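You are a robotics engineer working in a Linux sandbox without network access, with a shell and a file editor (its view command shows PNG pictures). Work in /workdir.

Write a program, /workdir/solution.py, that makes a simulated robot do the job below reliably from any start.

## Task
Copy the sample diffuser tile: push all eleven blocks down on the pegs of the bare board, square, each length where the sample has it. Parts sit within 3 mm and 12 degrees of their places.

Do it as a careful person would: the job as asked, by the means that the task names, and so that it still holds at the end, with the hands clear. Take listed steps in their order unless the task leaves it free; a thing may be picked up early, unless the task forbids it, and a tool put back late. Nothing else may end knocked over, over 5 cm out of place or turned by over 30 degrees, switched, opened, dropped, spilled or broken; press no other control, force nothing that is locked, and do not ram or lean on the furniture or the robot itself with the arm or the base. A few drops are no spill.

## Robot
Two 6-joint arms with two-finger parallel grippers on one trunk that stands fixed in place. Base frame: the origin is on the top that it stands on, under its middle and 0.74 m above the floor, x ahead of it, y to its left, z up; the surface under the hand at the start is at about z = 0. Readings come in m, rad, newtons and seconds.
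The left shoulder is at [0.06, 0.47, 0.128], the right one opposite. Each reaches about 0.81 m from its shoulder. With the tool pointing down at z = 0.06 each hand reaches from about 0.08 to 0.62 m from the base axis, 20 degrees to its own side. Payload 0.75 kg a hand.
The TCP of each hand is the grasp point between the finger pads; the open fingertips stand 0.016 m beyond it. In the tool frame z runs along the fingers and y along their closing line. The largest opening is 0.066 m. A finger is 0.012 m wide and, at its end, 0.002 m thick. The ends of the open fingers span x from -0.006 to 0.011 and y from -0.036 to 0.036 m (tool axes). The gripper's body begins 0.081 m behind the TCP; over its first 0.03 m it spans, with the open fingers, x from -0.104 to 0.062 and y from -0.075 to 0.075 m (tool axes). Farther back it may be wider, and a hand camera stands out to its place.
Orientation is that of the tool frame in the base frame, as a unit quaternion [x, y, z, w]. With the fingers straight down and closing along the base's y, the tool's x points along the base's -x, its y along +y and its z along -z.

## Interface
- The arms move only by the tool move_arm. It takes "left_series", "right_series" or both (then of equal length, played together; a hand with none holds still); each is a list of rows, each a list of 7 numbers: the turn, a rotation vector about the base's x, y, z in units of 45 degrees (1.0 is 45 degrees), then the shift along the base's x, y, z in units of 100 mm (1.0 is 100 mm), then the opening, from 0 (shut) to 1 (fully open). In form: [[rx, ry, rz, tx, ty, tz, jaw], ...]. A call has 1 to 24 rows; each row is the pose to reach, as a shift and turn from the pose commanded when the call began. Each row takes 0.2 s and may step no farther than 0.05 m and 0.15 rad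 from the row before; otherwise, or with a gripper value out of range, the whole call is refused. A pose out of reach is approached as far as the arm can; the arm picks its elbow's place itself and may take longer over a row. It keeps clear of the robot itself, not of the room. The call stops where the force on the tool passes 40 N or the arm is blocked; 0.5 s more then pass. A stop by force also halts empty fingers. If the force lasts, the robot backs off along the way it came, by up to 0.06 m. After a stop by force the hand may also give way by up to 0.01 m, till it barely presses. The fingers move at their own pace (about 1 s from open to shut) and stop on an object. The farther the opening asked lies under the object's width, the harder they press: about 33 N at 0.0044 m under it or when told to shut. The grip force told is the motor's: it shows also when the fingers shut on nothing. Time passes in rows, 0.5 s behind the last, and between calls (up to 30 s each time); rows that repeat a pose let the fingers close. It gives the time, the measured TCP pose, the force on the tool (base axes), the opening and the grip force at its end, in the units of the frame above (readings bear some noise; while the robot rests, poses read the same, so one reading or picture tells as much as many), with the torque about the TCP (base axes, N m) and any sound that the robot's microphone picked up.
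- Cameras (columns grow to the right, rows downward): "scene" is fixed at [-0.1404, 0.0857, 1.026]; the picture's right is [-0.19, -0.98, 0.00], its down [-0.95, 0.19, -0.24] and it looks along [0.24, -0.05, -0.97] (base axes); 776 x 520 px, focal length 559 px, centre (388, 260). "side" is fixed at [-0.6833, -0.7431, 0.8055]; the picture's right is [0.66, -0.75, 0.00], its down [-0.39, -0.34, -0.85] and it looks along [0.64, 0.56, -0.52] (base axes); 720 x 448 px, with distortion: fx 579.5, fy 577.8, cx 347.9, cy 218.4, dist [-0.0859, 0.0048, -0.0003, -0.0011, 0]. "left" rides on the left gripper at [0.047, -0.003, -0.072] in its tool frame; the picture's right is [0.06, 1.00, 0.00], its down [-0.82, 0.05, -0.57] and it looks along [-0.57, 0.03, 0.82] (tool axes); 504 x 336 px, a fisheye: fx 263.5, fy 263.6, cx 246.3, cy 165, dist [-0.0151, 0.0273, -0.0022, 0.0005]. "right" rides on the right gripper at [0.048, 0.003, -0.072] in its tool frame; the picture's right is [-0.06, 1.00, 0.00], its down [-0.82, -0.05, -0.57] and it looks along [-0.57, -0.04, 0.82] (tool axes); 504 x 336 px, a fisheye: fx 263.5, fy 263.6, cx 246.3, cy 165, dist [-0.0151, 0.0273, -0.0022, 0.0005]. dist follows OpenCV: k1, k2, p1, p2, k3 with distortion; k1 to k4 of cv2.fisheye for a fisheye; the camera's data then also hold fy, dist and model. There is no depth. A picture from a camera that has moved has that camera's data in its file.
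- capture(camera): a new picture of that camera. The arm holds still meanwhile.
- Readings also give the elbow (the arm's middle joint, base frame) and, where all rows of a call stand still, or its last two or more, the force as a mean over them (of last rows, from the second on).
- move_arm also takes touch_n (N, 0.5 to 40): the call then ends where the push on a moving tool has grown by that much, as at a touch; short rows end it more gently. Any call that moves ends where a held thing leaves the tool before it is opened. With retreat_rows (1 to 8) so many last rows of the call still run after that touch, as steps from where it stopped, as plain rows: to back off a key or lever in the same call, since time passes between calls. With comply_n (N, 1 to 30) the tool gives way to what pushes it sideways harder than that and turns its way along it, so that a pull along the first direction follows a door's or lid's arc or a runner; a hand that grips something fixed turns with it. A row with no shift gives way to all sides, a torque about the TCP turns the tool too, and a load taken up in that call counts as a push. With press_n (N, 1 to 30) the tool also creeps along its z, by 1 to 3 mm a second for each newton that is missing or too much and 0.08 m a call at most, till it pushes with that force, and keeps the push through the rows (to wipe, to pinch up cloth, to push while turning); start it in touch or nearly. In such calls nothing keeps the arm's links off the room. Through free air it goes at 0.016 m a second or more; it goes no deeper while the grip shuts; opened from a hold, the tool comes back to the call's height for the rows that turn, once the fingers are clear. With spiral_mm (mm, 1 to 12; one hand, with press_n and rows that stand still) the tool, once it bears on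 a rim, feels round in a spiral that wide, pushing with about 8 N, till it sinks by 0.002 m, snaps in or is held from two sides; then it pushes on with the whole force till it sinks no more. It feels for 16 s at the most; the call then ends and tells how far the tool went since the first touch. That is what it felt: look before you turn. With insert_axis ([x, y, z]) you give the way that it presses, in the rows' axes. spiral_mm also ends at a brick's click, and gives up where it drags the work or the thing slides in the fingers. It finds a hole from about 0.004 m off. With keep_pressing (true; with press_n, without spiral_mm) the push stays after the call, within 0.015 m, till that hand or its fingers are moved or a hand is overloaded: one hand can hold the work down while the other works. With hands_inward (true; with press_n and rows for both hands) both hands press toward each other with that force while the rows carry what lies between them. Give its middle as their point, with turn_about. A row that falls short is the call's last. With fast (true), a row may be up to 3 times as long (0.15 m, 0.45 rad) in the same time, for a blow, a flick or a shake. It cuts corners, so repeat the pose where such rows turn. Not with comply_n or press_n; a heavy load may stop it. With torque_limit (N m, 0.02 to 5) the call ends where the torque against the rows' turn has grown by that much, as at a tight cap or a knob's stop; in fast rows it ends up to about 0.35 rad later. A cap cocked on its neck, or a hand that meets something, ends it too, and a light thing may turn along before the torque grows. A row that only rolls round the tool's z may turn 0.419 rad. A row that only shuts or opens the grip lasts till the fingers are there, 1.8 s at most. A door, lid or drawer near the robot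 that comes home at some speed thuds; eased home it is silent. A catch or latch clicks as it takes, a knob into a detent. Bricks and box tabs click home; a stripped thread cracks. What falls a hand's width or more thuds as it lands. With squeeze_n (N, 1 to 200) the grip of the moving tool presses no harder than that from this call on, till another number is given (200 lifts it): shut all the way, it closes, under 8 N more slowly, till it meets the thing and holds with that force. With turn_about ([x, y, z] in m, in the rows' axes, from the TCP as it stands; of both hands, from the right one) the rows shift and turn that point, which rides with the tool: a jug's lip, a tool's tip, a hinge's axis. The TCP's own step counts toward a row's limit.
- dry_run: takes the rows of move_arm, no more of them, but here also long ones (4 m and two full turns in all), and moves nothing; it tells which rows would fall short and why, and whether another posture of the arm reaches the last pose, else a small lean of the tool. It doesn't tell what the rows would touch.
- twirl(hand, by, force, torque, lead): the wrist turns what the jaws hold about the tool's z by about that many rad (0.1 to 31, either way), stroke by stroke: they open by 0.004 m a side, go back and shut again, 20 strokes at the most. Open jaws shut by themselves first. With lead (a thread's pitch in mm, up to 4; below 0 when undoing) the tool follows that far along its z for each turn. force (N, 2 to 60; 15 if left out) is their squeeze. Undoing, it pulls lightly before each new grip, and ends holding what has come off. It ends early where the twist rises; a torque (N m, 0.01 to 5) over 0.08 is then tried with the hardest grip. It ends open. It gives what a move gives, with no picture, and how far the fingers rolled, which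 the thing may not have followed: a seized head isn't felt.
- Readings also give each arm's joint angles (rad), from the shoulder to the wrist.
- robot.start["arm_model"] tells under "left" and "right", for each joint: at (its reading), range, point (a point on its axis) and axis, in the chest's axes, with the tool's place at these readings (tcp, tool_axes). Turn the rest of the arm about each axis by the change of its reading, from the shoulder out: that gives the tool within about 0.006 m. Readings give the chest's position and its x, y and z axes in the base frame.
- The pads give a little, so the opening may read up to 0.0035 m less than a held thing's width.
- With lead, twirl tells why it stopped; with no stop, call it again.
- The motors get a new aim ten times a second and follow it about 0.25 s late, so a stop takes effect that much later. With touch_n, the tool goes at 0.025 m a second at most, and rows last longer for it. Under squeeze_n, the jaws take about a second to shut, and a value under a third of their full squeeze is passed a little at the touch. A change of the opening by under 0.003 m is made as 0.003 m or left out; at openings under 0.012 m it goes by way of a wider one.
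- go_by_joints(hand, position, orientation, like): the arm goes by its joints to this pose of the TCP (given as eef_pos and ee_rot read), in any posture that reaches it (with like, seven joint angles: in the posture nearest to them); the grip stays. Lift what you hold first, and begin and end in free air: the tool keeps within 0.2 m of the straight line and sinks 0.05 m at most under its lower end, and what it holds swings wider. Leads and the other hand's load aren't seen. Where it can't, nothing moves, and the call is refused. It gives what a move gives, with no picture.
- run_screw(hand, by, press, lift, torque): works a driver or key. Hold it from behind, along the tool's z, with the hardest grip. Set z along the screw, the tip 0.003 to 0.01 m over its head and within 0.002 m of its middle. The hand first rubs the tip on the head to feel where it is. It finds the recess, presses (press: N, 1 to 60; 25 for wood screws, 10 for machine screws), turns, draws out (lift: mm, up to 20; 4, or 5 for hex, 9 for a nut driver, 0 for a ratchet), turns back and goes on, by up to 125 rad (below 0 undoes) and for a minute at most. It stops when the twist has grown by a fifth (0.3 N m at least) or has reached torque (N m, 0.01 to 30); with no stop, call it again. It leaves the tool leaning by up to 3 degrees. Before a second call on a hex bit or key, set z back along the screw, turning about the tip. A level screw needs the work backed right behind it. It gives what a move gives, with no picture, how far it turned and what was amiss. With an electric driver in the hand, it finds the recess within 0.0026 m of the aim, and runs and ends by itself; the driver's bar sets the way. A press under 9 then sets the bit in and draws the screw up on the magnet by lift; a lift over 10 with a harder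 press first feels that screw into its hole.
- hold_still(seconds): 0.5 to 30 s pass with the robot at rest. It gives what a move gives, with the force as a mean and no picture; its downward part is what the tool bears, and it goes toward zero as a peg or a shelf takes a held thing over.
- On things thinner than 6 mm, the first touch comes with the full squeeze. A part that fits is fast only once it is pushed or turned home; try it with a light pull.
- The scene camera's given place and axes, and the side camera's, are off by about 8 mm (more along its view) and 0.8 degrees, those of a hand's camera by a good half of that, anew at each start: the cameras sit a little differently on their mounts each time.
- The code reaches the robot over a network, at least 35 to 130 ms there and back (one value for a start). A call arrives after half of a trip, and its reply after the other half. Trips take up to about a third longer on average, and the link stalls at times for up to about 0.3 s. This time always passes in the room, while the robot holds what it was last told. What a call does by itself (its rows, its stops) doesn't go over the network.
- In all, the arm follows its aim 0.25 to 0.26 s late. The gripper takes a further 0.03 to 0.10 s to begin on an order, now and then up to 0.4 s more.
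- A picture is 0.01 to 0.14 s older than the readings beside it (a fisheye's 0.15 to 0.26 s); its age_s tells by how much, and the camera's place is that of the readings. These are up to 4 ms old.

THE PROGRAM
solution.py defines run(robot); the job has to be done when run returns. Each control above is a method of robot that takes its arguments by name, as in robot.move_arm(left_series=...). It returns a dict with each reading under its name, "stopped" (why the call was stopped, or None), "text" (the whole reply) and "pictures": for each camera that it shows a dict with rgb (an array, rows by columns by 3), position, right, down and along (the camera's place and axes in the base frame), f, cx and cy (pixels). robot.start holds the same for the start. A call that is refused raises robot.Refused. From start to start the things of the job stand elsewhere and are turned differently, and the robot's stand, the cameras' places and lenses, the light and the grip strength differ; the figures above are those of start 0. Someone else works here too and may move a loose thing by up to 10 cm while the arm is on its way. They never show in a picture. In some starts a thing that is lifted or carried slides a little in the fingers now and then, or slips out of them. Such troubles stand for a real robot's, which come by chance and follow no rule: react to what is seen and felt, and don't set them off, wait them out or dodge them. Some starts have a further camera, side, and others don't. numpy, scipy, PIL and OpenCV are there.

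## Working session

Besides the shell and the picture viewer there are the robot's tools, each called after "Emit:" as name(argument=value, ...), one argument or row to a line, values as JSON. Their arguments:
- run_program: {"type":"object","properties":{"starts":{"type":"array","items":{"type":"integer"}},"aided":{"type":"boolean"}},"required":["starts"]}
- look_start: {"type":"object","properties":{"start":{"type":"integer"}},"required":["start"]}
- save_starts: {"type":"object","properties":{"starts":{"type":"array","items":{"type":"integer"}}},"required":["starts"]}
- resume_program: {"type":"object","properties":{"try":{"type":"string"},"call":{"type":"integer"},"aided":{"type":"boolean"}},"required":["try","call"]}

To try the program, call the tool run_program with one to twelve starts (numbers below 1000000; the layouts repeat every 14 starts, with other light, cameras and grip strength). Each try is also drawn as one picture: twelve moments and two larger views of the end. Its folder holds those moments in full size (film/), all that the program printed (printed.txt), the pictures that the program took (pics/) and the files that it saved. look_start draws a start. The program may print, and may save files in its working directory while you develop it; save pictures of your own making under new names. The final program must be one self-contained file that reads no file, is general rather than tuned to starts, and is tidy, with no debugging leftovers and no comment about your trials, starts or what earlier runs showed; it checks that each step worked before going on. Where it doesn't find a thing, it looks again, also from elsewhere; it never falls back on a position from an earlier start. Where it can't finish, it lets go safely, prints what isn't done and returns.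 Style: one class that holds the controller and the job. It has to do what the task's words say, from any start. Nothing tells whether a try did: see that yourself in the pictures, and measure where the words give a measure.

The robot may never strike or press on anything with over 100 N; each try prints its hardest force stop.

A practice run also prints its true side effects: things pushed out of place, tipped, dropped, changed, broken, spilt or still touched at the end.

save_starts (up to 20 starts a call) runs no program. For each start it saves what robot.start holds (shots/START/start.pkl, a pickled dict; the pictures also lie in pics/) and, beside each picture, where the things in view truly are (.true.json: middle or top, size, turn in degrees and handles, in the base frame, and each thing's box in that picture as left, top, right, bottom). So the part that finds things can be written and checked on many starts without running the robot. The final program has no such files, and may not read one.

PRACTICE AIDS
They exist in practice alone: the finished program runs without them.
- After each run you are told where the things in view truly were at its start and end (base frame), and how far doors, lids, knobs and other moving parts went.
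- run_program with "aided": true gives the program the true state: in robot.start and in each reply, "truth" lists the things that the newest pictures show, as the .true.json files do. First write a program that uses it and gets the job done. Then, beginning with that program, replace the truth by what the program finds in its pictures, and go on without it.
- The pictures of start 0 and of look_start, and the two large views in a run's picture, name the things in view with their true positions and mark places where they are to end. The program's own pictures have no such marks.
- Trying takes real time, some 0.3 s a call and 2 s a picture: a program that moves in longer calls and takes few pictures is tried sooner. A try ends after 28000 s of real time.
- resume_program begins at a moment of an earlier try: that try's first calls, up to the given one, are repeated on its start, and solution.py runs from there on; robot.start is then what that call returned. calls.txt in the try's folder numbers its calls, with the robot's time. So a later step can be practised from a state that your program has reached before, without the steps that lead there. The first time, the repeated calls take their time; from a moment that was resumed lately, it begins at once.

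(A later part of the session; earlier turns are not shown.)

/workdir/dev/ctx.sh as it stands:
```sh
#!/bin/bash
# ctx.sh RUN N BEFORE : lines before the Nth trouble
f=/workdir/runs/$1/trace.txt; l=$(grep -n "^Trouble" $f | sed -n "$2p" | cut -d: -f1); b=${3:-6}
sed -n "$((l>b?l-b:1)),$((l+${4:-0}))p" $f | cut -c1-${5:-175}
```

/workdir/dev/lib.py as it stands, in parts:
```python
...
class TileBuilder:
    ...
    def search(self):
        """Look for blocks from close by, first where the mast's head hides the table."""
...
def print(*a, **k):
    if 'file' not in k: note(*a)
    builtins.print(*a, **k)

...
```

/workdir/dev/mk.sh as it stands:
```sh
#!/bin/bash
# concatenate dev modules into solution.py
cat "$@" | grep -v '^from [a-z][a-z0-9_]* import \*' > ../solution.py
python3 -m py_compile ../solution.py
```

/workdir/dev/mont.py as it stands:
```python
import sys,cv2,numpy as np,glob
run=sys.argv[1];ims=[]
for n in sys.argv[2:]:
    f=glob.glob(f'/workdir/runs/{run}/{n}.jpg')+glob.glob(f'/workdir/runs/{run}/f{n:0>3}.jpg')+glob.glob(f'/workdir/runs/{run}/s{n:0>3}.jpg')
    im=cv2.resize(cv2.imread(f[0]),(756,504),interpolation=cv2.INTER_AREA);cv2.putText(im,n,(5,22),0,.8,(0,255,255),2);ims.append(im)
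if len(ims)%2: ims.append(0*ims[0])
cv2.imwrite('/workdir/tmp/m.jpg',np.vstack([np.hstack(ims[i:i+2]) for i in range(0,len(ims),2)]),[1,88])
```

View /workdir/tmp/m.jpg

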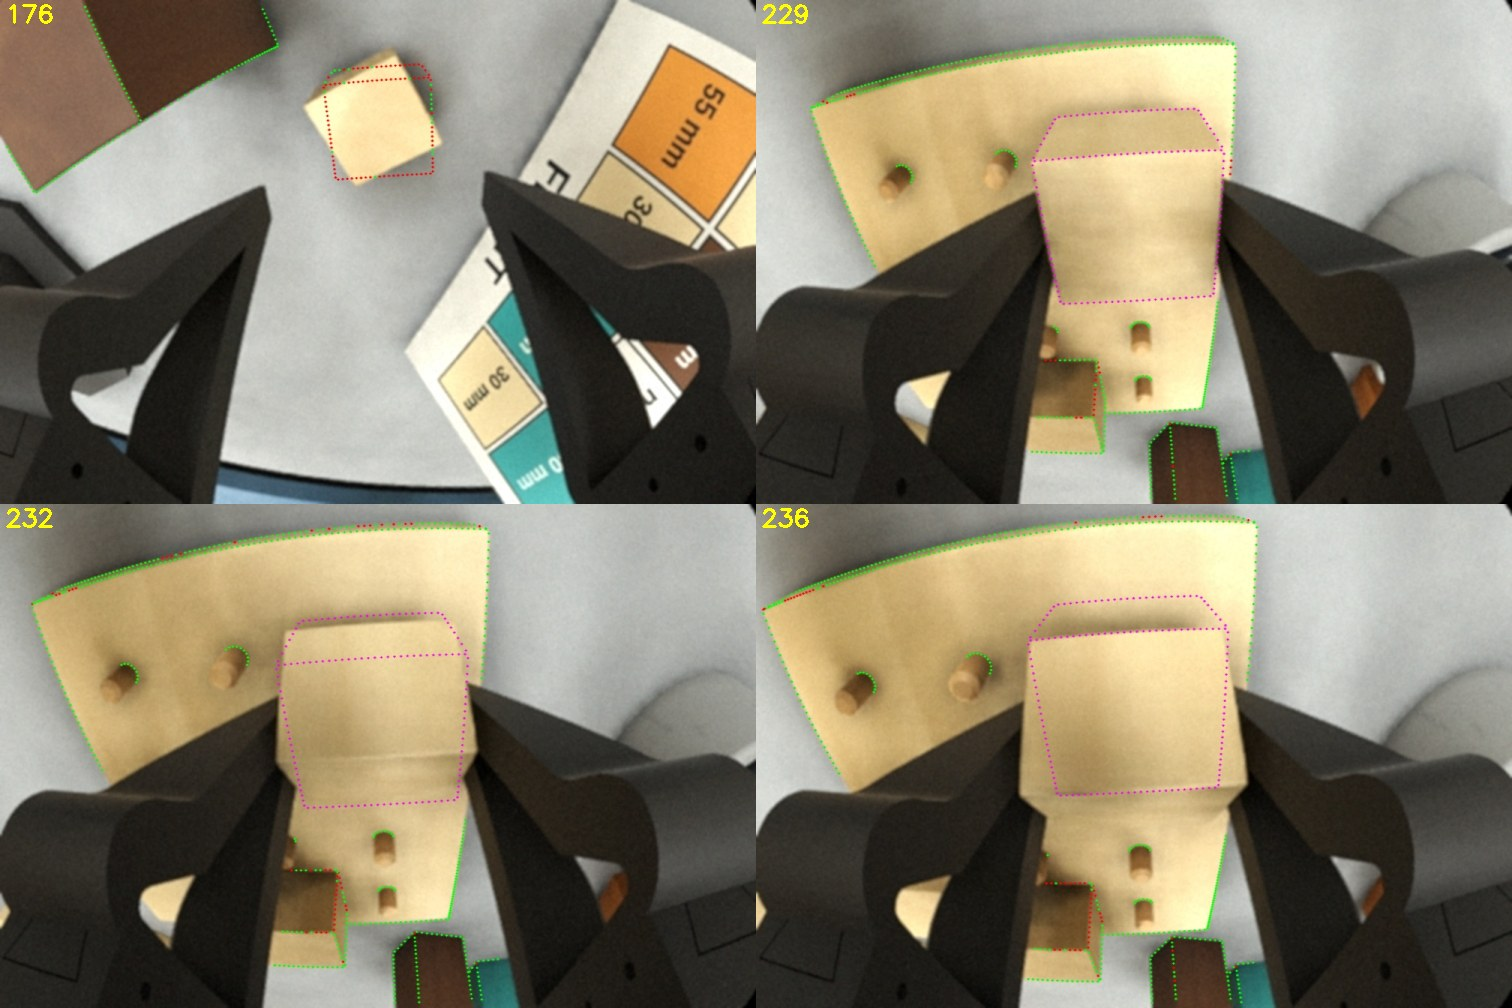

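```bash
cd /workdir/dev; cat > st1.py <<'EOF'
import re,sys,glob,numpy as np
np.set_printoptions(precision=2,suppress=True,linewidth=200)
rows=[]
for f in sum([glob.glob(f'../runs/{p}/trace.txt') for p in sys.argv[1:]],[]):
    prev=None;st=None;kind=None
    for l in open(f):
        if l.startswith('== move'): kind=l.split()[3];prev=None
        m=re.search(r'off \[\s*(\S+)\s+(\S+?)\s*\] z (\S+) tilt (\S+) yaw (\S+) \| held (\S+)',l)
        if l.startswith('    steer'): st=[float(x) for x in l.replace('z','').split()[1:]]
        elif m:
            cur=np.array([float(x) for x in m.groups()])
            if prev is not None and st and cur[5]>.7 and prev[5]>.7: rows.append((kind,prev,np.array(st),cur))
            prev=cur;st=None
for kind in ('beige','orange','teal','brown'):
    R=[r for r in rows if r[0]==kind]
    def stat(name,f):
        S=[r for r in R if f(*r[1:])]
        if not S: return
        e=np.array([np.hypot(*(r[3][:2]-r[2][:2])) for r in S]);z=np.array([r[3][2]-r[2][2] for r in S])
        print(kind,name,len(S),'lat 25/50/75/90',np.percentile(e,[25,50,75,90]),'dz',np.percentile(z,[10,50,90]), 'in %.2f'%np.mean([r[3][2]<10 for r in S]) if name=='peg' else '')
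    stat('far',lambda p,s,c:p[2]-s[2]>10 and s[2]>12)
    stat('line',lambda p,s,c:abs(p[2]-s[2])<4 and s[2]>12)
    stat('peg',lambda p,s,c:s[2]==7)
S=[r for r in rows if r[2][2]==7]
for lo,hi in ((0,.5),(.5,.8),(.8,1.1),(1.1,3)):
    T=[r for r in S if lo<=np.hypot(*r[1][:2])<hi];print(lo,hi,len(T),np.mean([r[3][2]<10 for r in T]))
EOF
python3 st1.py '020*' '021*'; grep -c "since the first touch" ../runs/021*/trace.txt; ./ctx.sh 021_start6 1 24 | grep -v steer
```

```text
beige far 48 lat 25/50/75/90 [1.11 1.44 2.41 2.92] dz [-1.97  0.25  2.06] 
beige line 92 lat 25/50/75/90 [0.62 1.23 1.63 2.03] dz [-2.2  -0.6   0.79] 
beige peg 53 lat 25/50/75/90 [0.3  0.65 0.99 1.58] dz [-1.64  3.4   4.2 ] in 0.40
orange far 17 lat 25/50/75/90 [1.3  1.8  2.88 3.24] dz [-1.34  0.4   1.34] 
orange line 27 lat 25/50/75/90 [0.8  1.12 1.61 2.36] dz [-2.3  -1.4   0.44] 
orange peg 16 lat 25/50/75/90 [0.24 0.36 0.52 1.26] dz [-1.2   1.1   4.05] in 0.69
teal far 49 lat 25/50/75/90 [0.7  1.08 1.83 3.55] dz [-2.02  0.    1.94] 
teal line 53 lat 25/50/75/90 [1.04 1.46 2.31 2.95] dz [-2.38 -1.    1.  ] 
teal peg 20 lat 25/50/75/90 [0.35 0.61 0.89 1.08] dz [-1.6   0.3   3.15] in 0.85
brown far 71 lat 25/50/75/90 [0.67 1.06 1.53 2.02] dz [-3.8 -1.1  1.5] 
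brown line 119 lat 25/50/75/90 [0.48 0.78 1.43 2.17] dz [-2.02  0.5   1.8 ] 
brown peg 12 lat 25/50/75/90 [0.39 0.64 0.8  0.91] dz [-3.18  0.3   3.88] in 0.67
0 0.5 30 0.5333333333333333
0.5 0.8 33 0.5757575757575758
0.8 1.1 31 0.6129032258064516
1.1 3 7 0.42857142857142855
../runs/021_start1/trace.txt:2
../runs/021_start10/trace.txt:2
../runs/021_start2/trace.txt:1
../runs/021_start3/trace.txt:2
../runs/021_start4/trace.txt:0
../runs/021_start5/trace.txt:0
../runs/021_start6/trace.txt:1
../runs/021_start7/trace.txt:2
../runs/021_start8/trace.txt:2
../runs/021_start9/trace.txt:3
355 r m 0.89/312 b0.89 E [ 8.  -9.4  0.1 -2.1 -2.2  0.6] off [-0.42 -0.27] z 15.0 tilt 1.8 yaw 0.1 | held 0.84 foot [  0.12   0.24 101.17] F [-0. -1. -1.] 0.1s
357 r m 0.90/310 b0.90 E [ 8.  -9.3  0.1 -2.1 -2.3  0.6] off [-0.34 -0.24] z 15.0 tilt 1.8 yaw 0.0 | held 0.81 foot [  0.09   0.21 101.16] F [-1. -1. -1.] 0.1s
359 r m 0.90/311 b0.90 E [ 8.1 -9.3  0.1 -2.1 -2.2  0.6] off [-0.31 -0.23] z 15.0 tilt 1.9 yaw 0.0 | held 0.82 foot [  0.11   0.22 101.16] F [-1. -1. -1.] 0.1s
361 r m 0.91/311 b0.91 E [ 8.1 -9.3  0.  -2.1 -2.2  0.6] off [-0.28 -0.22] z 15.0 tilt 1.8 yaw -0.0 | held 0.84 foot [  0.09   0.22 101.15] F [ 0. -1. -0.] 0.1s
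363 r m 0.89/311 b0.89 E [ 8.1 -9.3 -0.  -2.2 -2.2  0.6] off [-0.31 -0.26] z 14.9 tilt 1.9 yaw -0.0 | held 0.85 foot [  0.08   0.23 101.15] F [ 0. -0.  0.] 0.1s
365 r m 0.91/310 b0.91 E [ 8.1 -9.3 -0.1 -2.2 -2.2  0.6] off [-0.34 -0.31] z 14.8 tilt 1.9 yaw 0.1 | held 0.82 foot [  0.1    0.24 101.17] F [-0.  0. -1.] 0.1s
367 r m 0.92/310 b0.92 E [ 8.1 -9.3 -0.1 -2.2 -2.3  0.6] off [-0.32 -0.35] z 14.8 tilt 1.9 yaw 0.1 | held 0.87 foot [  0.09   0.23 101.17] F [-1.  0.  0.] 0.1s
369 r m 0.92/310 b0.92 E [ 8.1 -9.4 -0.2 -2.2 -2.2  0.6] off [-0.34 -0.41] z 14.7 tilt 1.9 yaw 0.1 | held 0.85 foot [  0.12   0.22 101.15] F [ 1. -0. -1.] 0.1s
371 r m 0.92/310 b0.92 E [ 8.1 -9.4 -0.2 -2.2 -2.2  0.6] off [-0.32 -0.38] z 14.7 tilt 1.9 yaw -0.0 | held 0.85 foot [  0.08   0.21 101.14] F [-0. -0.  0.] 0.1s
373 r m 0.92/309 b0.92 E [ 8.1 -9.4 -0.3 -2.2 -2.2  0.6] off [-0.36 -0.44] z 14.6 tilt 1.9 yaw -0.0 | held 0.89 foot [  0.1    0.22 101.14] F [-0.  0. -0.] 0.1s
375 r m 0.91/309 b0.91 E [ 8.1 -9.4 -0.3 -2.2 -2.2  0.6] off [-0.35 -0.43] z 14.6 tilt 1.9 yaw -0.1 | held 0.85 foot [  0.03   0.2  101.1 ] F [-0. -1. -1.] 0.1s
377 r m 0.88/314 b0.88 E [ 7.8 -9.3  0.1 -2.2 -2.1  0.6] off [-0.58 -1.33] z 14.6 tilt 2.1 yaw 0.3 | held 0.88 foot [  0.09   0.24 101.12] F [-0.  1. -0.] 0.1s
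Trouble: the block does not go down between its neighbours
```

```bash
cd /workdir; for s in "3 6" "5 5" "5 6"; do set -- $s; dev/ctx.sh 021_start$1 $2 3 0 170; done; python3 dev/mont.py 021_start1 170; cp tmp/m.jpg tmp/m1.jpg
```

```text
213 STOPPED stopped in row 3 (right hand): it sank and bears again, or is held from two sides; the commanded pose is now the measured one
213 move_arm ['the right tool went since the first touch: [0.0008, 0.0048, -0.011]']
215 r m 0.35/272 b0.37 E [ 3.4  3.   7.9  4.4  2.  -0.7] off [-1.02  5.45] z -0.2 tilt 0.6 yaw -0.6 | held 0.71 foot [ 0.95  0.05 23.61] F [-1. -2. -1.] 0.2s
Trouble: the board is not where it was
110 l m 0.76/561 b0.64 E [ 1.2  9.3 -1.  -0.4 -0.7 -1.9] off [4.61 9.67] z 44.9 tilt 1.9 yaw -0.3 | held 0.86 foot [-0.49  0.51 24.32] F [-2.  5. -1.] 0.2s
    steer 1.0 -1.0 z 33.0
112 l m 0.69/546 b0.48 E [ 2.2  9.8 -1.3 -0.4 -0.8 -1.8] off [ 1.31 -2.02] z 34.2 tilt 0.7 yaw -0.7 | held 0.84 foot [-0.39  0.57 24.29] F [-1.  5. -1.] 0.2s
Trouble: the board is not where it was
131 l m 0.76/541 b0.61 E [ 1.2  9.3 -2.  -0.4 -0.6 -2. ] off [-2.4   1.35] z 45.3 tilt 1.4 yaw 0.1 | held 0.93 foot [ 1.25  0.41 25.77] F [-2.  5. -1.] 0.1s
    steer 1.0 -1.0 z 33.0
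133 l m 0.64/547 b0.45 E [ 2.   9.3 -0.6 -0.4 -0.8 -1.9] off [ 0.4  -2.02] z 34.5 tilt 0.8 yaw -0.2 | held 0.87 foot [ 1.28  0.37 25.79] F [-0. -1.  0.] 0.2s
Trouble: the board is not where it was
```

```bash
cd /workdir; ls; wc -l src/*.py dev/dbg*.py; cat mk.sh; cat src/a_head.py
```

```text
__pycache__
dev
final.py
mk.sh
pics
runs
shots
solution.py
src
src_v1
start0
tmp
  253 src/a_head.py
  344 src/b_see.py
  181 src/c_job.py
  184 src/d_look.py
  226 src/e_work.py
   37 dev/dbg.py
   78 dev/dbg2.py
 1303 total
#!/bin/bash
cd /workdir
cat src/a_head.py src/b_see.py src/c_job.py src/d_look.py src/e_work.py > final.py
cat final.py dev/dbg.py dev/dbg2.py > solution.py
sed "s/^TRACE = .*/import sys; TRACE = sys.stdout/" solution.py > dev/lib.py
python3 -m py_compile solution.py
"""Copy the sample diffuser tile: seat all eleven blocks on the pegs of the bare board.

The program keeps a map of the table. Each picture is fitted to that map by the edges of the blocks and
the board, which gives the true place of the hand and of the block that it holds. Blocks are seated from
short to long, so that the fingers always stay above the neighbours.
"""
import itertools
from types import SimpleNamespace as Record

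import cv2
import numpy as np
from scipy.ndimage import maximum_filter1d
from scipy.optimize import linear_sum_assignment
from scipy.spatial.transform import Rotation

# The kit, in metres. A block's frame lies in the middle of its drilled end, with z along its length.
SIDE = 0.036
LENGTH = {'beige': 0.030, 'orange': 0.055, 'teal': 0.080, 'brown': 0.105}
PLATE = (0.138, 0.176, 0.018)
PEG_HEIGHT, PEG_RADIUS = 0.012, 0.0038
CELLS = np.array([(0.038 * i, 0.038 * j, PLATE[2]) for i in (1, 0, -1) for j in (1.5, 0.5, -0.5, -1.5)])
TABLE = ((-0.09, 0.58), (-0.55, 0.55))
CARTON = (0.16, 0.24, 0.12)
SIGN_STEPS = ((0.0, 0.16, 0.07), (0.017, 0.126, 0.14), (0.027, 0.066, 0.213))  # middle, depth, height
SIGN_WIDTH = 0.22
SIGN_CELLS = CELLS[:, :1] * (0.70, 0, 1.10) + CELLS[:, 1:2] * (0, 1.32, 0) + (-0.026, 0, 0.10)

# Colours relative to the table: chroma (log R/G, log G/B) from and to, its spread, log brightness range.
PAINT = (('table', (-0.01, -0.03), (0.02, 0.03), 0.045, (-0.9, 0.5)),
         ('dark', (-0.02, -0.03), (0.07, 0.09), 0.07, (-4.0, -0.9)),
         ('beige', (0.06, 0.15), (0.13, 0.28), 0.045, (-1.0, 0.7)),
         ('beige', (0.13, 0.28), (0.22, 0.44), 0.045, (-1.6, -0.1)),
         ('orange', (0.21, 0.40), (0.35, 0.60), 0.055, (-0.2, 0.4)),
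         ('orange', (0.35, 0.58), (0.65, 0.95), 0.08, (-1.8, 0.2)),
         ('brown', (0.24, 0.17), (0.46, 0.36), 0.05, (-2.4, -0.3)),
         ('teal', (-0.35, 0.01), (-1.2, 0.08), 0.09, (-2.2, 0.3)))
BLENDS = {'card': ['beige', 'orange'], 'kit': list(LENGTH)}

# The robot. FINGER is the outline of one shut finger as the hand camera sees it, in the tool frame.
JOINTS = [0, 1, 3, 4, 5, 6]
FINGERTIP, PAD = 0.016, 0.010  # how far beyond the TCP the fingers end, and where they bear
GRIP_DEPTH = 0.014  # how far below a block's top they bear
FULL_OPENING, OPENING = 0.066, 0.057
FINGER = 1e-3 * np.array([(-31.6, -7.1, -60), (-5, 0, 16), (5, 0, 16), (5, -1.3, 16), (14, -21.8, -30),
                          (21, -22, -42), (21, -90, -42), (-10, -90, -90), (-40, -9.3, -84)])
SAG = 1e-3 * np.array([0, -18, -3, 0, 0, 0])  # first guess of the aim that each joint needs to stay put (rad)
PLAY = 1e-3 * np.array([4, 12, 8.5, 1.5, 2.5, 4])  # and of its friction lag
SCATTER = 1e-3 * np.array([1.2, 2.5, 3, 1.5, 3, 2])  # how far from its aim a joint comes to rest
PITCHES = ((0, 0), (12, 1), (24, 2.5), (-12, 2.5))  # the hand's lean toward its camera (degrees), its cost
REST = np.array([0.25, 0.47, 0.27])
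DOWN = np.diag([-1.0, 1.0, -1.0, 1.0])
UP = np.array([0.0, 0.0, 1.0])
DEGREE = np.pi / 180


# ---------------------------------------------------------------------------------------------- geometry

def pose(position=(0, 0, 0), rotation=(0, 0, 0)):
    """A 4x4 pose (or a stack of them) from a position and a rotation vector."""
    position, rotation = np.broadcast_arrays(np.asarray(position, float), np.asarray(rotation, float))
    T = np.tile(np.eye(4), position.shape[:-1] + (1, 1))
    T[..., :3, :3] = Rotation.from_rotvec(rotation.copy()).as_matrix()
    T[..., :3, 3] = position
    return T


def frame(axes, position):
    """The pose whose x, y and z axes are nearest to the given ones."""
    u, _, v = np.linalg.svd(np.transpose(axes))
    T = pose(position)
    T[:3, :3] = u @ v
    return T


def on_table(x, y, yaw):
    return pose((x, y, 0), yaw * UP)


def raised(T, height):
    return pose(height * UP) @ T


def invert(T):
    return np.linalg.inv(T)


def apply(T, points):
    return np.asarray(points) @ np.swapaxes(T[..., :3, :3], -1, -2) + T[..., None, :3, 3]


def gap(A, B):
    """The shift and the turn, along the base's axes, that take pose B to pose A."""
    turn = Rotation.from_matrix(A[..., :3, :3] @ np.swapaxes(B[..., :3, :3], -1, -2)).as_rotvec()
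    return np.concatenate([A[..., :3, 3] - B[..., :3, 3], turn], -1)


def shifted(T, change, pivot=None):
    """Pose T after a shift and a turn about the pivot (its own origin if none is given)."""
    pivot = T[..., :3, 3] if pivot is None else pivot
    return pose(pivot + change[..., :3], change[..., 3:]) @ pose(-pivot) @ T


def strides(changes):
    """The lengths of shifts and turns, in steps of 3 cm or 0.1 rad."""
    return np.maximum(np.linalg.norm(changes[:, :3], axis=1) / 0.03, np.linalg.norm(changes[:, 3:], axis=1) / 0.1)


def in_steps(poses):
    """Poses along the line through the given ones, a step apart at most; the first is left out."""
    changes = gap(poses[1:], poses[:-1])
    marks = np.r_[0, np.cumsum(strides(changes) + 1e-9)]
    places = np.interp(np.linspace(0, marks[-1], int(marks[-1]) + 2)[1:], marks, np.arange(len(poses)))
    index = np.minimum(places.astype(int), len(changes) - 1)
    return shifted(poses[index], changes[index] * (places - index)[:, None])


def yaw_of(T):
    return np.arctan2(T[1, 0], T[0, 0])


def wrapped(angle, period=np.pi / 2):
    return (angle + period / 2) % period - period / 2


def grid(*axes):
    return np.stack(np.meshgrid(*axes, indexing='ij'), -1)


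def box(kind, size, T):
    """A body: a box that stands on its frame. The tag makes bodies compare by identity."""
    half = np.array([size[0] / 2, size[1] / 2, 0])
    return Record(tag=object(), kind=kind, T=T, low=-half, high=half + size[2] * UP, pegs=[], seen=0)


def block(kind, T):
    return box(kind, (SIDE, SIDE, LENGTH[kind]), T)


def corners(body):
    return apply(body.T, list(itertools.product(*zip(body.low, body.high))))


def middle(body):
    return corners(body).mean(0)


def upright(body):
    return body.T[2, 2] > 0.98


def hits(body, eye, rays):
    """How far along each ray it meets the body; infinite where it misses."""
    R = body.T[:3, :3]
    origin, direction = (eye - body.T[:3, 3]) @ R, rays @ R + 1e-12
    a, b = (body.low - origin) / direction, (body.high - origin) / direction
    enter, leave = np.minimum(a, b).max(-1), np.maximum(a, b).min(-1)
    return np.where((enter < leave) & (enter > 0), enter, np.inf)


# -------------------------------------------------------------------------------------------- kinematics

def forward(arm, q):
    """Tool poses and Jacobians for a stack of joint angles."""
    T = pose(np.zeros((len(q), 3)))
    points, axes = [], []
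    for point, axis, angle in zip(arm.points, arm.axes, (q - arm.at).T):
        points.append(apply(T, [point])[:, 0])
        axes.append(T[:, :3, :3] @ axis)
        T = T @ pose(point, angle[:, None] * axis) @ pose(-point)
    T = T @ arm.home
    columns = [np.c_[np.cross(axis, T[:, :3, 3] - point), axis] for point, axis in zip(points, axes)]
    return T, np.stack(columns, -1)


def inverse(arm, poses, seed=None):
    """Joint angles for a stack of tool poses, and which of the poses are in reach."""
    if seed is None:
        out, rest = poses[:, :2, 3] - arm.points[0, :2], arm.home[:2, 3] - arm.points[0, :2]
        swing = wrapped(np.arctan2(out[:, 1], out[:, 0]) - np.arctan2(rest[1], rest[0]), 2 * np.pi)
        q = np.tile([0.0, 0.2, 1.3, 0.0, 1.6, 0.0], (len(poses), 1))
        q[:, 0] = arm.at[0] + swing * arm.axes[0, 2]
        T, J = forward(arm, q)
        q[:, 5] = gap(poses, T)[:, 5] * J[:, 5, 5]
    else:
        q = np.broadcast_to(seed, (len(poses), 6)).copy()
    for _ in range(16):
        T, J = forward(arm, q)
        error = gap(poses, T)
        if np.abs(error).max() < 1e-6:
            break
        Jt = np.swapaxes(J, 1, 2)
        step = np.linalg.solve(Jt @ J + 1e-6 * np.eye(6), Jt @ error[..., None])[..., 0]
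        q += step / np.maximum(1, np.abs(step).max(1, keepdims=True) / 0.4)
        q[:, 2] = np.maximum(q[:, 2], arm.limits[2, 0])
    if seed is None:
        q[:, 5] = wrapped(q[:, 5], 2 * np.pi)
    spare = np.minimum(q - arm.limits[:, 0], arm.limits[:, 1] - q).min(1)
    return q, (np.abs(error).max(1) < 1e-4) & (spare > 0.1)


def rest_pose(arm):
    return pose(REST * (1, arm.side, 1)) @ DOWN


def gripper_points(opening):
    """Points on the undersides of the fingers, the camera and the gripper's body, in the tool frame."""
    points = []
    for back in np.linspace(0, 0.07, 8):
        for x, y in itertools.product((-0.005 - 0.36 * back, 0.005 + 0.24 * back), (0, 0.002 + 0.42 * back)):
            points += [(x, side * (opening / 2 + min(y, 0.025)), FINGERTIP - back) for side in (-1, 1)]
    rail = grid(np.linspace(-0.035, 0.035, 5), np.linspace(-0.075, 0.075, 9), [-0.081])
    bracket = grid(np.linspace(-0.104, 0.062, 10), np.linspace(-0.04, 0.04, 5), [-0.081])
    camera = grid([0.035, 0.06], [-0.015, 0.015], [-0.062])
    rear = grid([-0.04, 0.04], [-0.04, 0.04], [-0.12, -0.16, -0.2])
    return np.concatenate([points] + [part.reshape(-1, 3) for part in (rail, bracket, camera, rear)])


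def hold_on(kind, pitch):
    """The four tool poses, in a block's frame, that grip its top with the hand leaning by the pitch."""
    turns = pose((LENGTH[kind] - GRIP_DEPTH) * UP, np.outer(np.arange(4) * np.pi / 2, UP))
    return turns @ DOWN @ pose(rotation=(0, -pitch * DEGREE, 0)) @ pose(-PAD * UP)


def mast_distance(points):
    """How far points are from the robot's mast, which has a broad foot and leans back."""
    x, y, z = np.moveaxis(points, -1, 0)
    return np.minimum(np.hypot(x + 0.15 * z, y) - 0.02, np.maximum(np.hypot(x, y) - 0.05, z - 0.05))


def relief(bodies, margin):
    """A function that tells how high the bodies stand within the margin of any points."""
    origin, cell = np.array([-0.3, -0.7]), 0.002
    heights = np.zeros((700, 550), np.float32)
    pegs = [box('beige', (2 * PEG_RADIUS, 2 * PEG_RADIUS, PEG_HEIGHT), body.T @ pose(CELLS[peg]))
            for body in bodies for peg in body.pegs]
    for points in sorted(map(corners, bodies + pegs), key=lambda points: points[:, 2].max()):
        hull = cv2.convexHull(np.int32(np.round(16 * (points[:, :2] - origin) / cell)))
        cv2.fillConvexPoly(heights, hull, points[:, 2].max(), shift=4)
    width = 2 * int(margin / cell) + 1
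    heights = cv2.dilate(heights, cv2.getStructuringElement(cv2.MORPH_ELLIPSE, (width, width)))

    def height_at(points):
        index = np.clip(np.round((points[..., :2] - origin) / cell).astype(int), 0, (549, 699))
        return heights[index[..., 1], index[..., 0]]
    return height_at


def vacant(points, bodies, margin):
    """Which points lie over the table, farther than the margin from all the bodies."""
    low, high = np.transpose(TABLE)
    return ((points[..., :2] > low) & (points[..., :2] < high)).all(-1) & (relief(bodies, margin)(points) == 0)
```

```bash
cd /workdir; cat src/b_see.py
```

```text
# ---------------------------------------------------------------------------------------------- pictures

def camera_pose(picture):
    return frame([picture['right'], picture['down'], picture['along']], picture['position'])


def project(picture, points):
    """Pixels of points given in the camera's frame; far outside the picture for those behind it."""
    depth = np.maximum(points[..., 2:], 1e-4)
    flat = points[..., :2] / depth
    radius = np.linalg.norm(flat, axis=-1, keepdims=True) + 1e-12
    if picture.get('model') == 'fisheye':
        angle = np.arctan(radius)
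        flat = flat / radius * angle * np.polyval([*picture['dist'][::-1], 1], angle ** 2)
    elif picture.get('dist') is not None:
        k1, k2, _, _, k3 = picture['dist']
        flat = flat * np.polyval([k3, k2, k1, 1], np.minimum(radius, 1.2) ** 2)
    return flat * (picture['f'], picture.get('fy', picture['f'])) + (picture['cx'], picture['cy'])


def pixels(view, points):
    return project(view.picture, (points - view.T[:3, 3]) @ view.T[:3, :3])


def sample(image, spots):
    """Interpolated values of an image at any array of pixels."""
    flat = np.clip(spots, -10, 1e4).astype(np.float32).reshape(-1, 2)
    rows = np.concatenate([flat, np.zeros((512 - len(flat) % 512, 2), np.float32)]).reshape(-1, 512, 2)
    values = cv2.remap(image, rows, None, cv2.INTER_LINEAR, borderMode=cv2.BORDER_CONSTANT)
    return values.reshape(-1, *image.shape[2:])[:len(flat)].reshape(spots.shape[:-1] + image.shape[2:])


def make_view(picture, T, white=None):
    """A picture with the camera's pose and, for each paint, how likely each pixel is to show it."""
    rgb = picture['rgb'].astype(np.float32)
    view = Record(picture=picture, T=T, rgb=cv2.GaussianBlur(rgb, (0, 0), 0.6), clear=np.ones_like(rgb[..., 0]))
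    view.clear[:3] = view.clear[-3:] = view.clear[:, :3] = view.clear[:, -3:] = 0
    soft = cv2.GaussianBlur(rgb, (0, 0), 0.9)
    colour = np.log(soft + 5) @ np.float32([[1, 0, 1 / 3], [-1, 1, 1 / 3], [0, -1, 1 / 3]])
    spots = pixels(view, grid(np.arange(-0.06, 0.56, 0.005), np.arange(-0.5, 0.5, 0.005), [0.0]))
    view.white = table_colour(sample(colour, spots)[sample(view.clear, spots) > 0.5], white)
    colour -= view.white

    # Overexposed wood has lost part of its chroma; give it back.
    burnt = np.clip((soft - 232) / 12, 0, 1) * np.clip(colour[..., 1:2] / 0.04 - 1, 0, 1)
    colour[..., 1] += burnt[..., 1] * np.maximum(0.2 - colour[..., 1], 0)
    colour[..., 0] += burnt[..., 0] * np.maximum(0.5 * colour[..., 1] - colour[..., 0], 0)

    red, yellow, light = cv2.split(colour)
    likeness = {}
    for kind, (r0, y0), (r1, y1), spread, bounds in PAINT:
        along = ((red - r0) * (r1 - r0) + (yellow - y0) * (y1 - y0)) / ((r1 - r0) ** 2 + (y1 - y0) ** 2)
        along = np.clip(along, 0, 1)
        miss = ((red - r0 - along * (r1 - r0)) ** 2 + (yellow - y0 - along * (y1 - y0)) ** 2) / spread ** 2
        miss = 1 + (miss + ((light - np.clip(light, *bounds)) / 0.15) ** 2) / 4
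        likeness[kind] = np.maximum(likeness.get(kind, 0), 1 / (miss * miss * miss))
    total = sum(likeness.values()) + 0.03
    view.paint = {kind: value / total for kind, value in likeness.items()}
    return view


def table_colour(colours, known):
    """The commonest nearly grey colour; once that is known, only its brightness is taken anew."""
    if known is not None:
        alike = (np.hypot(*(colours - known)[:, :2].T) < 0.04) & (np.abs(colours[:, 2] - known[2]) < 0.6)
        return np.float32([*known[:2], np.median(colours[alike, 2])]) if alike.sum() > 100 else known
    colours = colours[colours[:, 2] > np.percentile(colours[:, 2], 90) - 0.8]
    counts, edges, _ = np.histogram2d(colours[:, 0], colours[:, 1], 40, [[-0.25, 0.25]] * 2)
    peak = np.unravel_index(cv2.GaussianBlur(counts, (0, 0), 1.2).argmax(), counts.shape)
    return np.median(colours[np.hypot(*(colours[:, :2] - edges[list(peak)] - 0.006).T) < 0.035], 0)


def cover(view, polygon):
    """Leave a polygon of the picture, and a few pixels round it, out of account."""
    mask = cv2.fillPoly(np.zeros(view.clear.shape, np.uint8), [np.int32(np.round(polygon))], 1)
    free = 1 - cv2.dilate(mask, np.ones((7, 7)))
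    view.clear = view.clear * free
    view.paint = {kind: value * free for kind, value in view.paint.items()}


def finger_line(opening, side, places):
    """Points along a finger's outline; whole numbers among the places are its corners."""
    points = np.stack([np.interp(places, np.arange(len(FINGER)), column) for column in FINGER.T], 1)
    return (points - (0, opening / 2, 0)) * (1, side, 1)


def calibrate_mount(pictures, mount, opening):
    """The hand camera's true pose in the tool frame, from where the dark fingers appear."""
    brightest = np.max([picture['rgb'].max(2) for picture in pictures], 0).astype(np.float32)
    light = np.log(cv2.GaussianBlur(brightest, (0, 0), 0.7) + 10)
    places = np.r_[2:16, 24:30] / 8 + 1 / 16
    points, ahead = (apply(invert(mount), np.concatenate([finger_line(opening, side, places + lead)
                                                          for side in (1, -1)])) for lead in (0, 0.01))
    along = project(pictures[0], ahead) - project(pictures[0], points)
    outward = along[:, ::-1] * (1, -1) / np.linalg.norm(along, axis=1, keepdims=True)
    outward[:len(places)] *= -1
    best = np.zeros(3)
    for step, span in ((0.002, 5), (0.0005, 2), (0.0001, 1)):
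        shifts = best + step * grid(*[np.arange(-9, 10)] * 3).reshape(-1, 3)
        spots = project(pictures[0], points + shifts[:, None])
        contrast = sample(light, spots + span * outward) - sample(light, spots - span * outward)
        best = shifts[np.clip(contrast, -0.8, 0.8).mean(1).argmax()]
    return mount @ pose(-best)


# ------------------------------------------------------------------------------- finding things by colour

def votes(view, kind, points):
    """Near 1 where points show this paint, near -1 where they show the table, else (or unseen) near 0."""
    paint = sum(view.paint[part] for part in BLENDS.get(kind, [kind]))
    return sample(paint - view.paint['table'], pixels(view, points))


def footprints(view, kind, size, known, most, step=0.002):
    """Scores (2 at best) and poses of the likeliest places, off the known bodies, for a box like this."""
    half = np.array(size[:2]) / 2
    soft = 0.003 + 0.08 * half.min()
    feet = grid(*[np.arange(low - 0.1, high + 0.1, step) for low, high in TABLE], [0.0])[:, :, 0]
    levels = size[2] * np.linspace(0.05, 0.95, 2 + int(size[2] / 0.03))
    filled = np.min([votes(view, kind, feet + level * UP) for level in levels], 0)
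    reach = int((np.hypot(*half) + 3 * soft) / step)
    window = grid(*[step * np.arange(-reach, reach + 1)] * 2)
    period = np.pi / 2 if size[0] == size[1] else np.pi
    yaws = np.arange(-period / 2, period / 2, soft / half.max() * 0.8)
    scores = []
    for yaw in yaws:
        beyond = (np.abs(window @ on_table(0, 0, yaw)[:2, :2]) - half).max(-1) / soft
        core, ring = np.clip(-beyond, 0, 1) * (beyond > -4), np.clip(beyond, 0, 1) * (beyond < 2.6)
        inner, outer = (cv2.filter2D(filled, -1, np.float32(part / part.sum())) for part in (core, ring))
        scores.append(inner - outer - 0.5 * np.abs(inner + outer))
    scores = np.array(scores)
    best, found = np.where(vacant(feet, known, 0.6 * half.min()), scores.max(0), np.float32(-2)), []
    for _ in range(most):
        i, j = np.unravel_index(best.argmax(), best.shape)
        found.append((best[i, j], on_table(*feet[i, j, :2], yaws[scores[:, i, j].argmax()])))
        cv2.circle(best, (int(j), int(i)), int(1.6 * half.min() / step), -2, -1)
    return found


def rim_votes(view, body, inset, motions=np.eye(4)):
    """Votes for a ring of columns just within a body's sides (beyond them for a negative inset)."""
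    size = body.high - body.low - (2 * inset, 2 * inset, 0)
    feet = grid(*[np.linspace(-s / 2, s / 2, 3 + int(s / 0.04)) for s in size[:2]], [0.0])[:, :, 0]
    feet = np.concatenate([feet[0], feet[-1], feet[1:-1, 0], feet[1:-1, -1]])
    ends = [apply(motions @ body.T, feet + part * size[2] * UP) for part in (0.1, 0.9)]
    return np.minimum(*[votes(view, body.kind, points) for points in ends])


def best_slide(view, bodies, shift, turn=0):
    """The slide over the table, within this shift and turn, that best matches the bodies' colours."""
    steps = np.arange(-shift, shift + 1e-4, 0.003)
    changes = grid(steps, steps, [0], [0], [0], np.arange(-turn, turn + 1, 5) * DEGREE).reshape(-1, 6)
    motions = shifted(np.eye(4), changes, middle(bodies[0]))
    score = -2 * ((changes[:, :2] / shift) ** 2).sum(1)
    for body in bodies:
        score += rim_votes(view, body, 0.004, motions).sum(1) - rim_votes(view, body, -0.005, motions).sum(1)
    return motions[score.argmax()]


def read_tile(views, T):
    """The block on each cell of a tile at pose T that explains the pictures best, and how well."""
    kinds = list(LENGTH)
    plate, depths, paints = box('beige', PLATE, T), [], []
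    probes = apply(T, grid(*[np.arange(-0.09, 0.09, 0.008)] * 2, np.arange(0.01, 0.13, 0.022)).reshape(-1, 3))
    for view in views:
        eye = view.T[:3, 3]
        depths.append([[hits(block(kind, T @ pose(cell)), eye, probes - eye) for kind in kinds] for cell in CELLS]
                      + [[hits(plate, eye, probes - eye)] * len(kinds)])
        paints.append([sample(view.paint[kind], pixels(view, probes)) for kind in kinds + ['table']])
    depths, paints = np.concatenate(depths, -1), np.concatenate(paints, -1)
    gain = paints[:-1] - paints[-1]

    def merit(choice):
        depth = depths[np.arange(len(choice)), choice]
        seen = gain[choice[depth.argmin(0)], np.arange(depth.shape[1])]
        return (seen - 0.3 * paints.sum(0))[np.isfinite(depth.min(0))].sum()

    choice = np.zeros(len(CELLS) + 1, int)
    for cell in list(range(len(CELLS)))[::-1] * 3:
        trials = [np.where(np.arange(len(choice)) == cell, k, choice) for k in range(len(kinds))]
        choice = max(trials, key=merit)
    blocks = [block(kinds[k], T @ pose(cell)) for k, cell in zip(choice, CELLS)]
    return merit(choice) - merit(0 * choice), [plate] + blocks


def find_sample(view, known):
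    """The plate and the blocks of the finished tile."""
    tiles = []
    for (_, T), turn in itertools.product(footprints(view, 'kit', PLATE, known, 2, 0.004), (0, np.pi / 2)):
        T = on_table(*T[:2, 3], wrapped(yaw_of(T) + turn, np.pi))
        tile = [box('beige', PLATE, best_slide(view, [box('kit', PLATE, T)], 0.045, 20) @ T)]
        for _ in range(2):
            tile = read_tile([view], tile[0].T)[1]
            edges = fit(view, tile, [(tile, middle(tile[0]), spread(0.01, yaw=8))])
        tiles.append((read_tile([view], tile[0].T)[0] * share(edges.found) ** 2, tile))
    return max(tiles, key=lambda pair: pair[0])[1]


def peg_shade(view, board):
    """For each cell, how much the picture varies where a peg would stand."""
    ring = PEG_RADIUS * grid([-1.3, -0.6, 0, 0.6, 1.3], [-1.3, -0.6, 0, 0.6, 1.3], [0, 1, 2]).reshape(-1, 3)
    spots = pixels(view, apply(board.T, CELLS[:, None] + ring))
    light, clear = np.log(sample(view.rgb, spots) + 10), sample(view.clear, spots).min(1)
    return np.where(clear > 0.9, light.std(1).sum(1), 0.2)


def find_sign(view, pattern, known):
    """The steps of a stair that encloses the sign which shows this pattern; none if it isn't seen."""
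    places = grid(*[np.arange(low, high, 0.008) for low, high in TABLE], [0.0]).reshape(-1, 3)
    places = places[vacant(places, known, 0.06)]
    best, T = 0.35, None
    for yaw in np.arange(-60, 61, 8) * DEGREE:
        cells = zip(pattern, apply(on_table(0, 0, yaw), SIGN_CELLS))
        score = np.mean([votes(view, kind, places + cell) for kind, cell in cells], 0)
        if score.max() > best:
            best, T = score.max(), on_table(*places[score.argmax(), :2], yaw)
    return [box('card', (depth, SIGN_WIDTH, height), T @ pose((x, 0, 0)))
            for x, depth, height in SIGN_STEPS if T is not None]


# ------------------------------------------------------------------------------- measuring things by edges

def outline(body, view, spacing):
    """Points on the edges and peg feet that face the camera: body frame, direction, peg number or -1."""
    eye, focal = apply(invert(body.T), [view.T[:3, 3]])[0], view.picture['f']
    bounds, rows = np.array([body.low, body.high]), [np.zeros((0, 7))]
    for k, a, b in itertools.product(range(3), (0, 1), (0, 1)):
        i, j = (k + 1) % 3, (k + 2) % 3
        if (eye[i] > bounds[a, i]) == a or (eye[j] > bounds[b, j]) == b:
            ends = bounds.copy()
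            ends[:, i], ends[:, j] = bounds[a, i], bounds[b, j]
            rays = (ends - eye) / np.linalg.norm(ends - eye, axis=1, keepdims=True)
            count = int(focal * np.linalg.norm(rays[0] - rays[1]) / spacing)
            points = ends[0] + np.outer(np.arange(count) + 0.5, ends[1] - ends[0]) / max(count, 1)
            rows.append(np.c_[points, np.tile([*np.eye(3)[k], -1], (count, 1))])
    for peg in body.pegs:
        to_eye = eye - CELLS[peg]
        radius = focal * PEG_RADIUS / np.linalg.norm(to_eye)
        if radius > 3.5:
            arc = np.arctan2(to_eye[1], to_eye[0]) + np.linspace(-1.4, 1.4, int(3 * radius / spacing) + 2)
            out = np.c_[np.cos(arc), np.sin(arc), 0 * arc]
            rows.append(np.c_[CELLS[peg] + PEG_RADIUS * out, np.cross(UP, out), np.full(len(arc), peg)])
    rows = np.concatenate(rows)
    return rows[:, :3], rows[:, 3:6], rows[:, 6].astype(int)


def find_edges(view, bodies, reach):
    """For points on the visible edges of the bodies: the likeliest places across them, within reach."""
    eye = view.T[:3, 3]
    parts = [outline(body, view, 3.0 if reach < 5 else 5.0) for body in bodies]
    owner = np.concatenate([np.full(len(part[0]), i) for i, part in enumerate(parts)])
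    local, along, peg = (np.concatenate(column) for column in zip(*parts))
    poses = np.array([body.T for body in bodies])[owner]
    points = apply(poses, local[:, None])[:, 0]
    along = (poses[:, :3, :3] @ along[..., None])[..., 0]
    spots = pixels(view, points)
    seen = sample(view.clear, spots) > 0.9
    seen[seen] = np.min([hits(body, eye, points[seen] - eye) for body in bodies], 0) > 0.995
    owner, local, along, peg, points, spots = (a[seen] for a in (owner, local, along, peg, points, spots))

    tangent = pixels(view, points + 1e-4 * along) - spots
    tangent /= np.linalg.norm(tangent, axis=1, keepdims=True) + 1e-12
    normal = tangent[:, ::-1] * (1, -1)
    offsets = np.arange(-reach - 1, reach + 1.01, 0.5)
    line = spots[:, None] + offsets[:, None] * normal[:, None]
    profile = sum(sample(view.rgb, line + k * tangent[:, None]) for k in (-1, 0, 1)) / 3
    line, light = line[:, 2:-2], profile[:, 1:-1].mean(2)
    slope = np.linalg.norm(profile[:, 2:] - profile[:, :-2], axis=2)
    before, here, after = slope[:, :-2], slope[:, 1:-1], slope[:, 2:]
    peak = (here > before) & (here >= after)
    place = offsets[2:-2] + 0.25 * (before - after) / np.where(peak, before - 2 * here + after, -1)
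    strength = here ** 2 / (light[:, 1:-1] + 10)
    weight = peak * (strength > 0.09) * strength / (strength + 0.5) * sample(view.clear, line)
    weight[peg >= 0] *= (light[:, 2:] < light[:, :-2])[peg >= 0]

    # An edge counts for more where the paints on its two sides are those that the map predicts.
    across = np.cross(along, points - eye)
    across *= np.linalg.norm(points - eye, axis=1, keepdims=True) / view.picture['f'] / (
        np.linalg.norm(across, axis=1, keepdims=True) + 1e-12)
    across *= np.sign(((pixels(view, points + across) - spots) * normal).sum(1, keepdims=True))
    kinds = np.array([body.kind for body in bodies])
    for side in (-2.5, 2.5):
        depth = np.array([hits(body, eye, points + side * across - eye) for body in bodies])
        on_body = np.isfinite(depth.min(0))
        expected = np.where(on_body, kinds[depth.argmin(0)], kinds[owner])
        for kind in set(kinds):
            these = (expected == kind) & (peg < 0)
            match = sample(view.paint[kind], line[these] + side * normal[these, None])
            weight[these] *= np.where(on_body[these, None], np.clip(2 * match, 0.05, 1), 1 - 0.8 * match)
    best = np.argsort(-weight, 1)[:, :4]
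    return Record(owner=owner, local=local, peg=peg, spots=spots, normal=normal,
                  place=np.take_along_axis(place, best, 1), weight=np.take_along_axis(weight, best, 1))


def fit(view, bodies, groups, reaches=(12, 6, 3, 2)):
    """Move groups of bodies, or the camera, till the bodies' edges lie on those in the picture.

    A group is its members (None for the camera), the point that it turns about, and how far it is
    expected to shift and turn. Returns the edge points, marked by whether an edge was found on them, and
    notes with each body what share of its points that holds for.
    """
    first = [body.T for body in bodies], view.T
    change = np.zeros((len(groups), 6))
    prior = np.concatenate([1 / np.maximum(spread, 1e-7) ** 2 for _, _, spread in groups])
    members = [None if group is None else [bodies.index(body) for body in group] for group, _, _ in groups]
    for reach in reaches:
        edges = find_edges(view, bodies, reach)
        for blur in np.geomspace(0.6 * reach, max(0.45, 0.17 * reach), 4):
            points = apply(np.array([body.T for body in bodies])[edges.owner], edges.local[:, None])[:, 0]
            moved = [((pixels(view, points + step) - edges.spots) * edges.normal).sum(1)
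                     for step in np.r_[np.zeros((1, 3)), 1e-5 * np.eye(3)]]
            slope = (np.stack(moved[1:], 1) - moved[0][:, None]) / 1e-5
            J = np.concatenate([np.c_[slope, np.cross(points - pivot, slope)]
                                * (-1 if group is None else np.isin(edges.owner, group)[:, None])
                                for group, (_, pivot, _) in zip(members, groups)], 1)
            miss = edges.place - moved[0][:, None]
            belief = edges.weight * np.exp(-0.5 * (miss / blur) ** 2)
            total = belief.sum(1)
            weighted = J.T * total / (total + 0.08) / (2 * blur) ** 2
            pull = weighted @ ((belief * miss).sum(1) / (total + 1e-9)) - prior * change.ravel()
            change += np.linalg.solve(weighted @ J + np.diag(prior), pull).reshape(-1, 6)
            poses, view.T = list(first[0]), first[1]
            for group, (_, pivot, _), step in zip(members, groups, change):
                motion = shifted(np.eye(4), step, pivot)
                if group is None:
                    view.T = motion @ view.T
                for i in group or ():
                    poses[i] = motion @ poses[i]
            for body, T in zip(bodies, poses):
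                body.T = T
    edges.found = total > 0.06
    for i, body in enumerate(bodies):
        body.seen = edges.found[edges.owner == i].sum() / max((edges.owner == i).sum(), 16)
    return edges


def share(found):
    return found.sum() / max(len(found), 30)


def spread(shift=0.0, rise=0.0, tilt=0.0, yaw=0.0):
    return np.array([shift, shift, rise, tilt * DEGREE, tilt * DEGREE, yaw * DEGREE])
```

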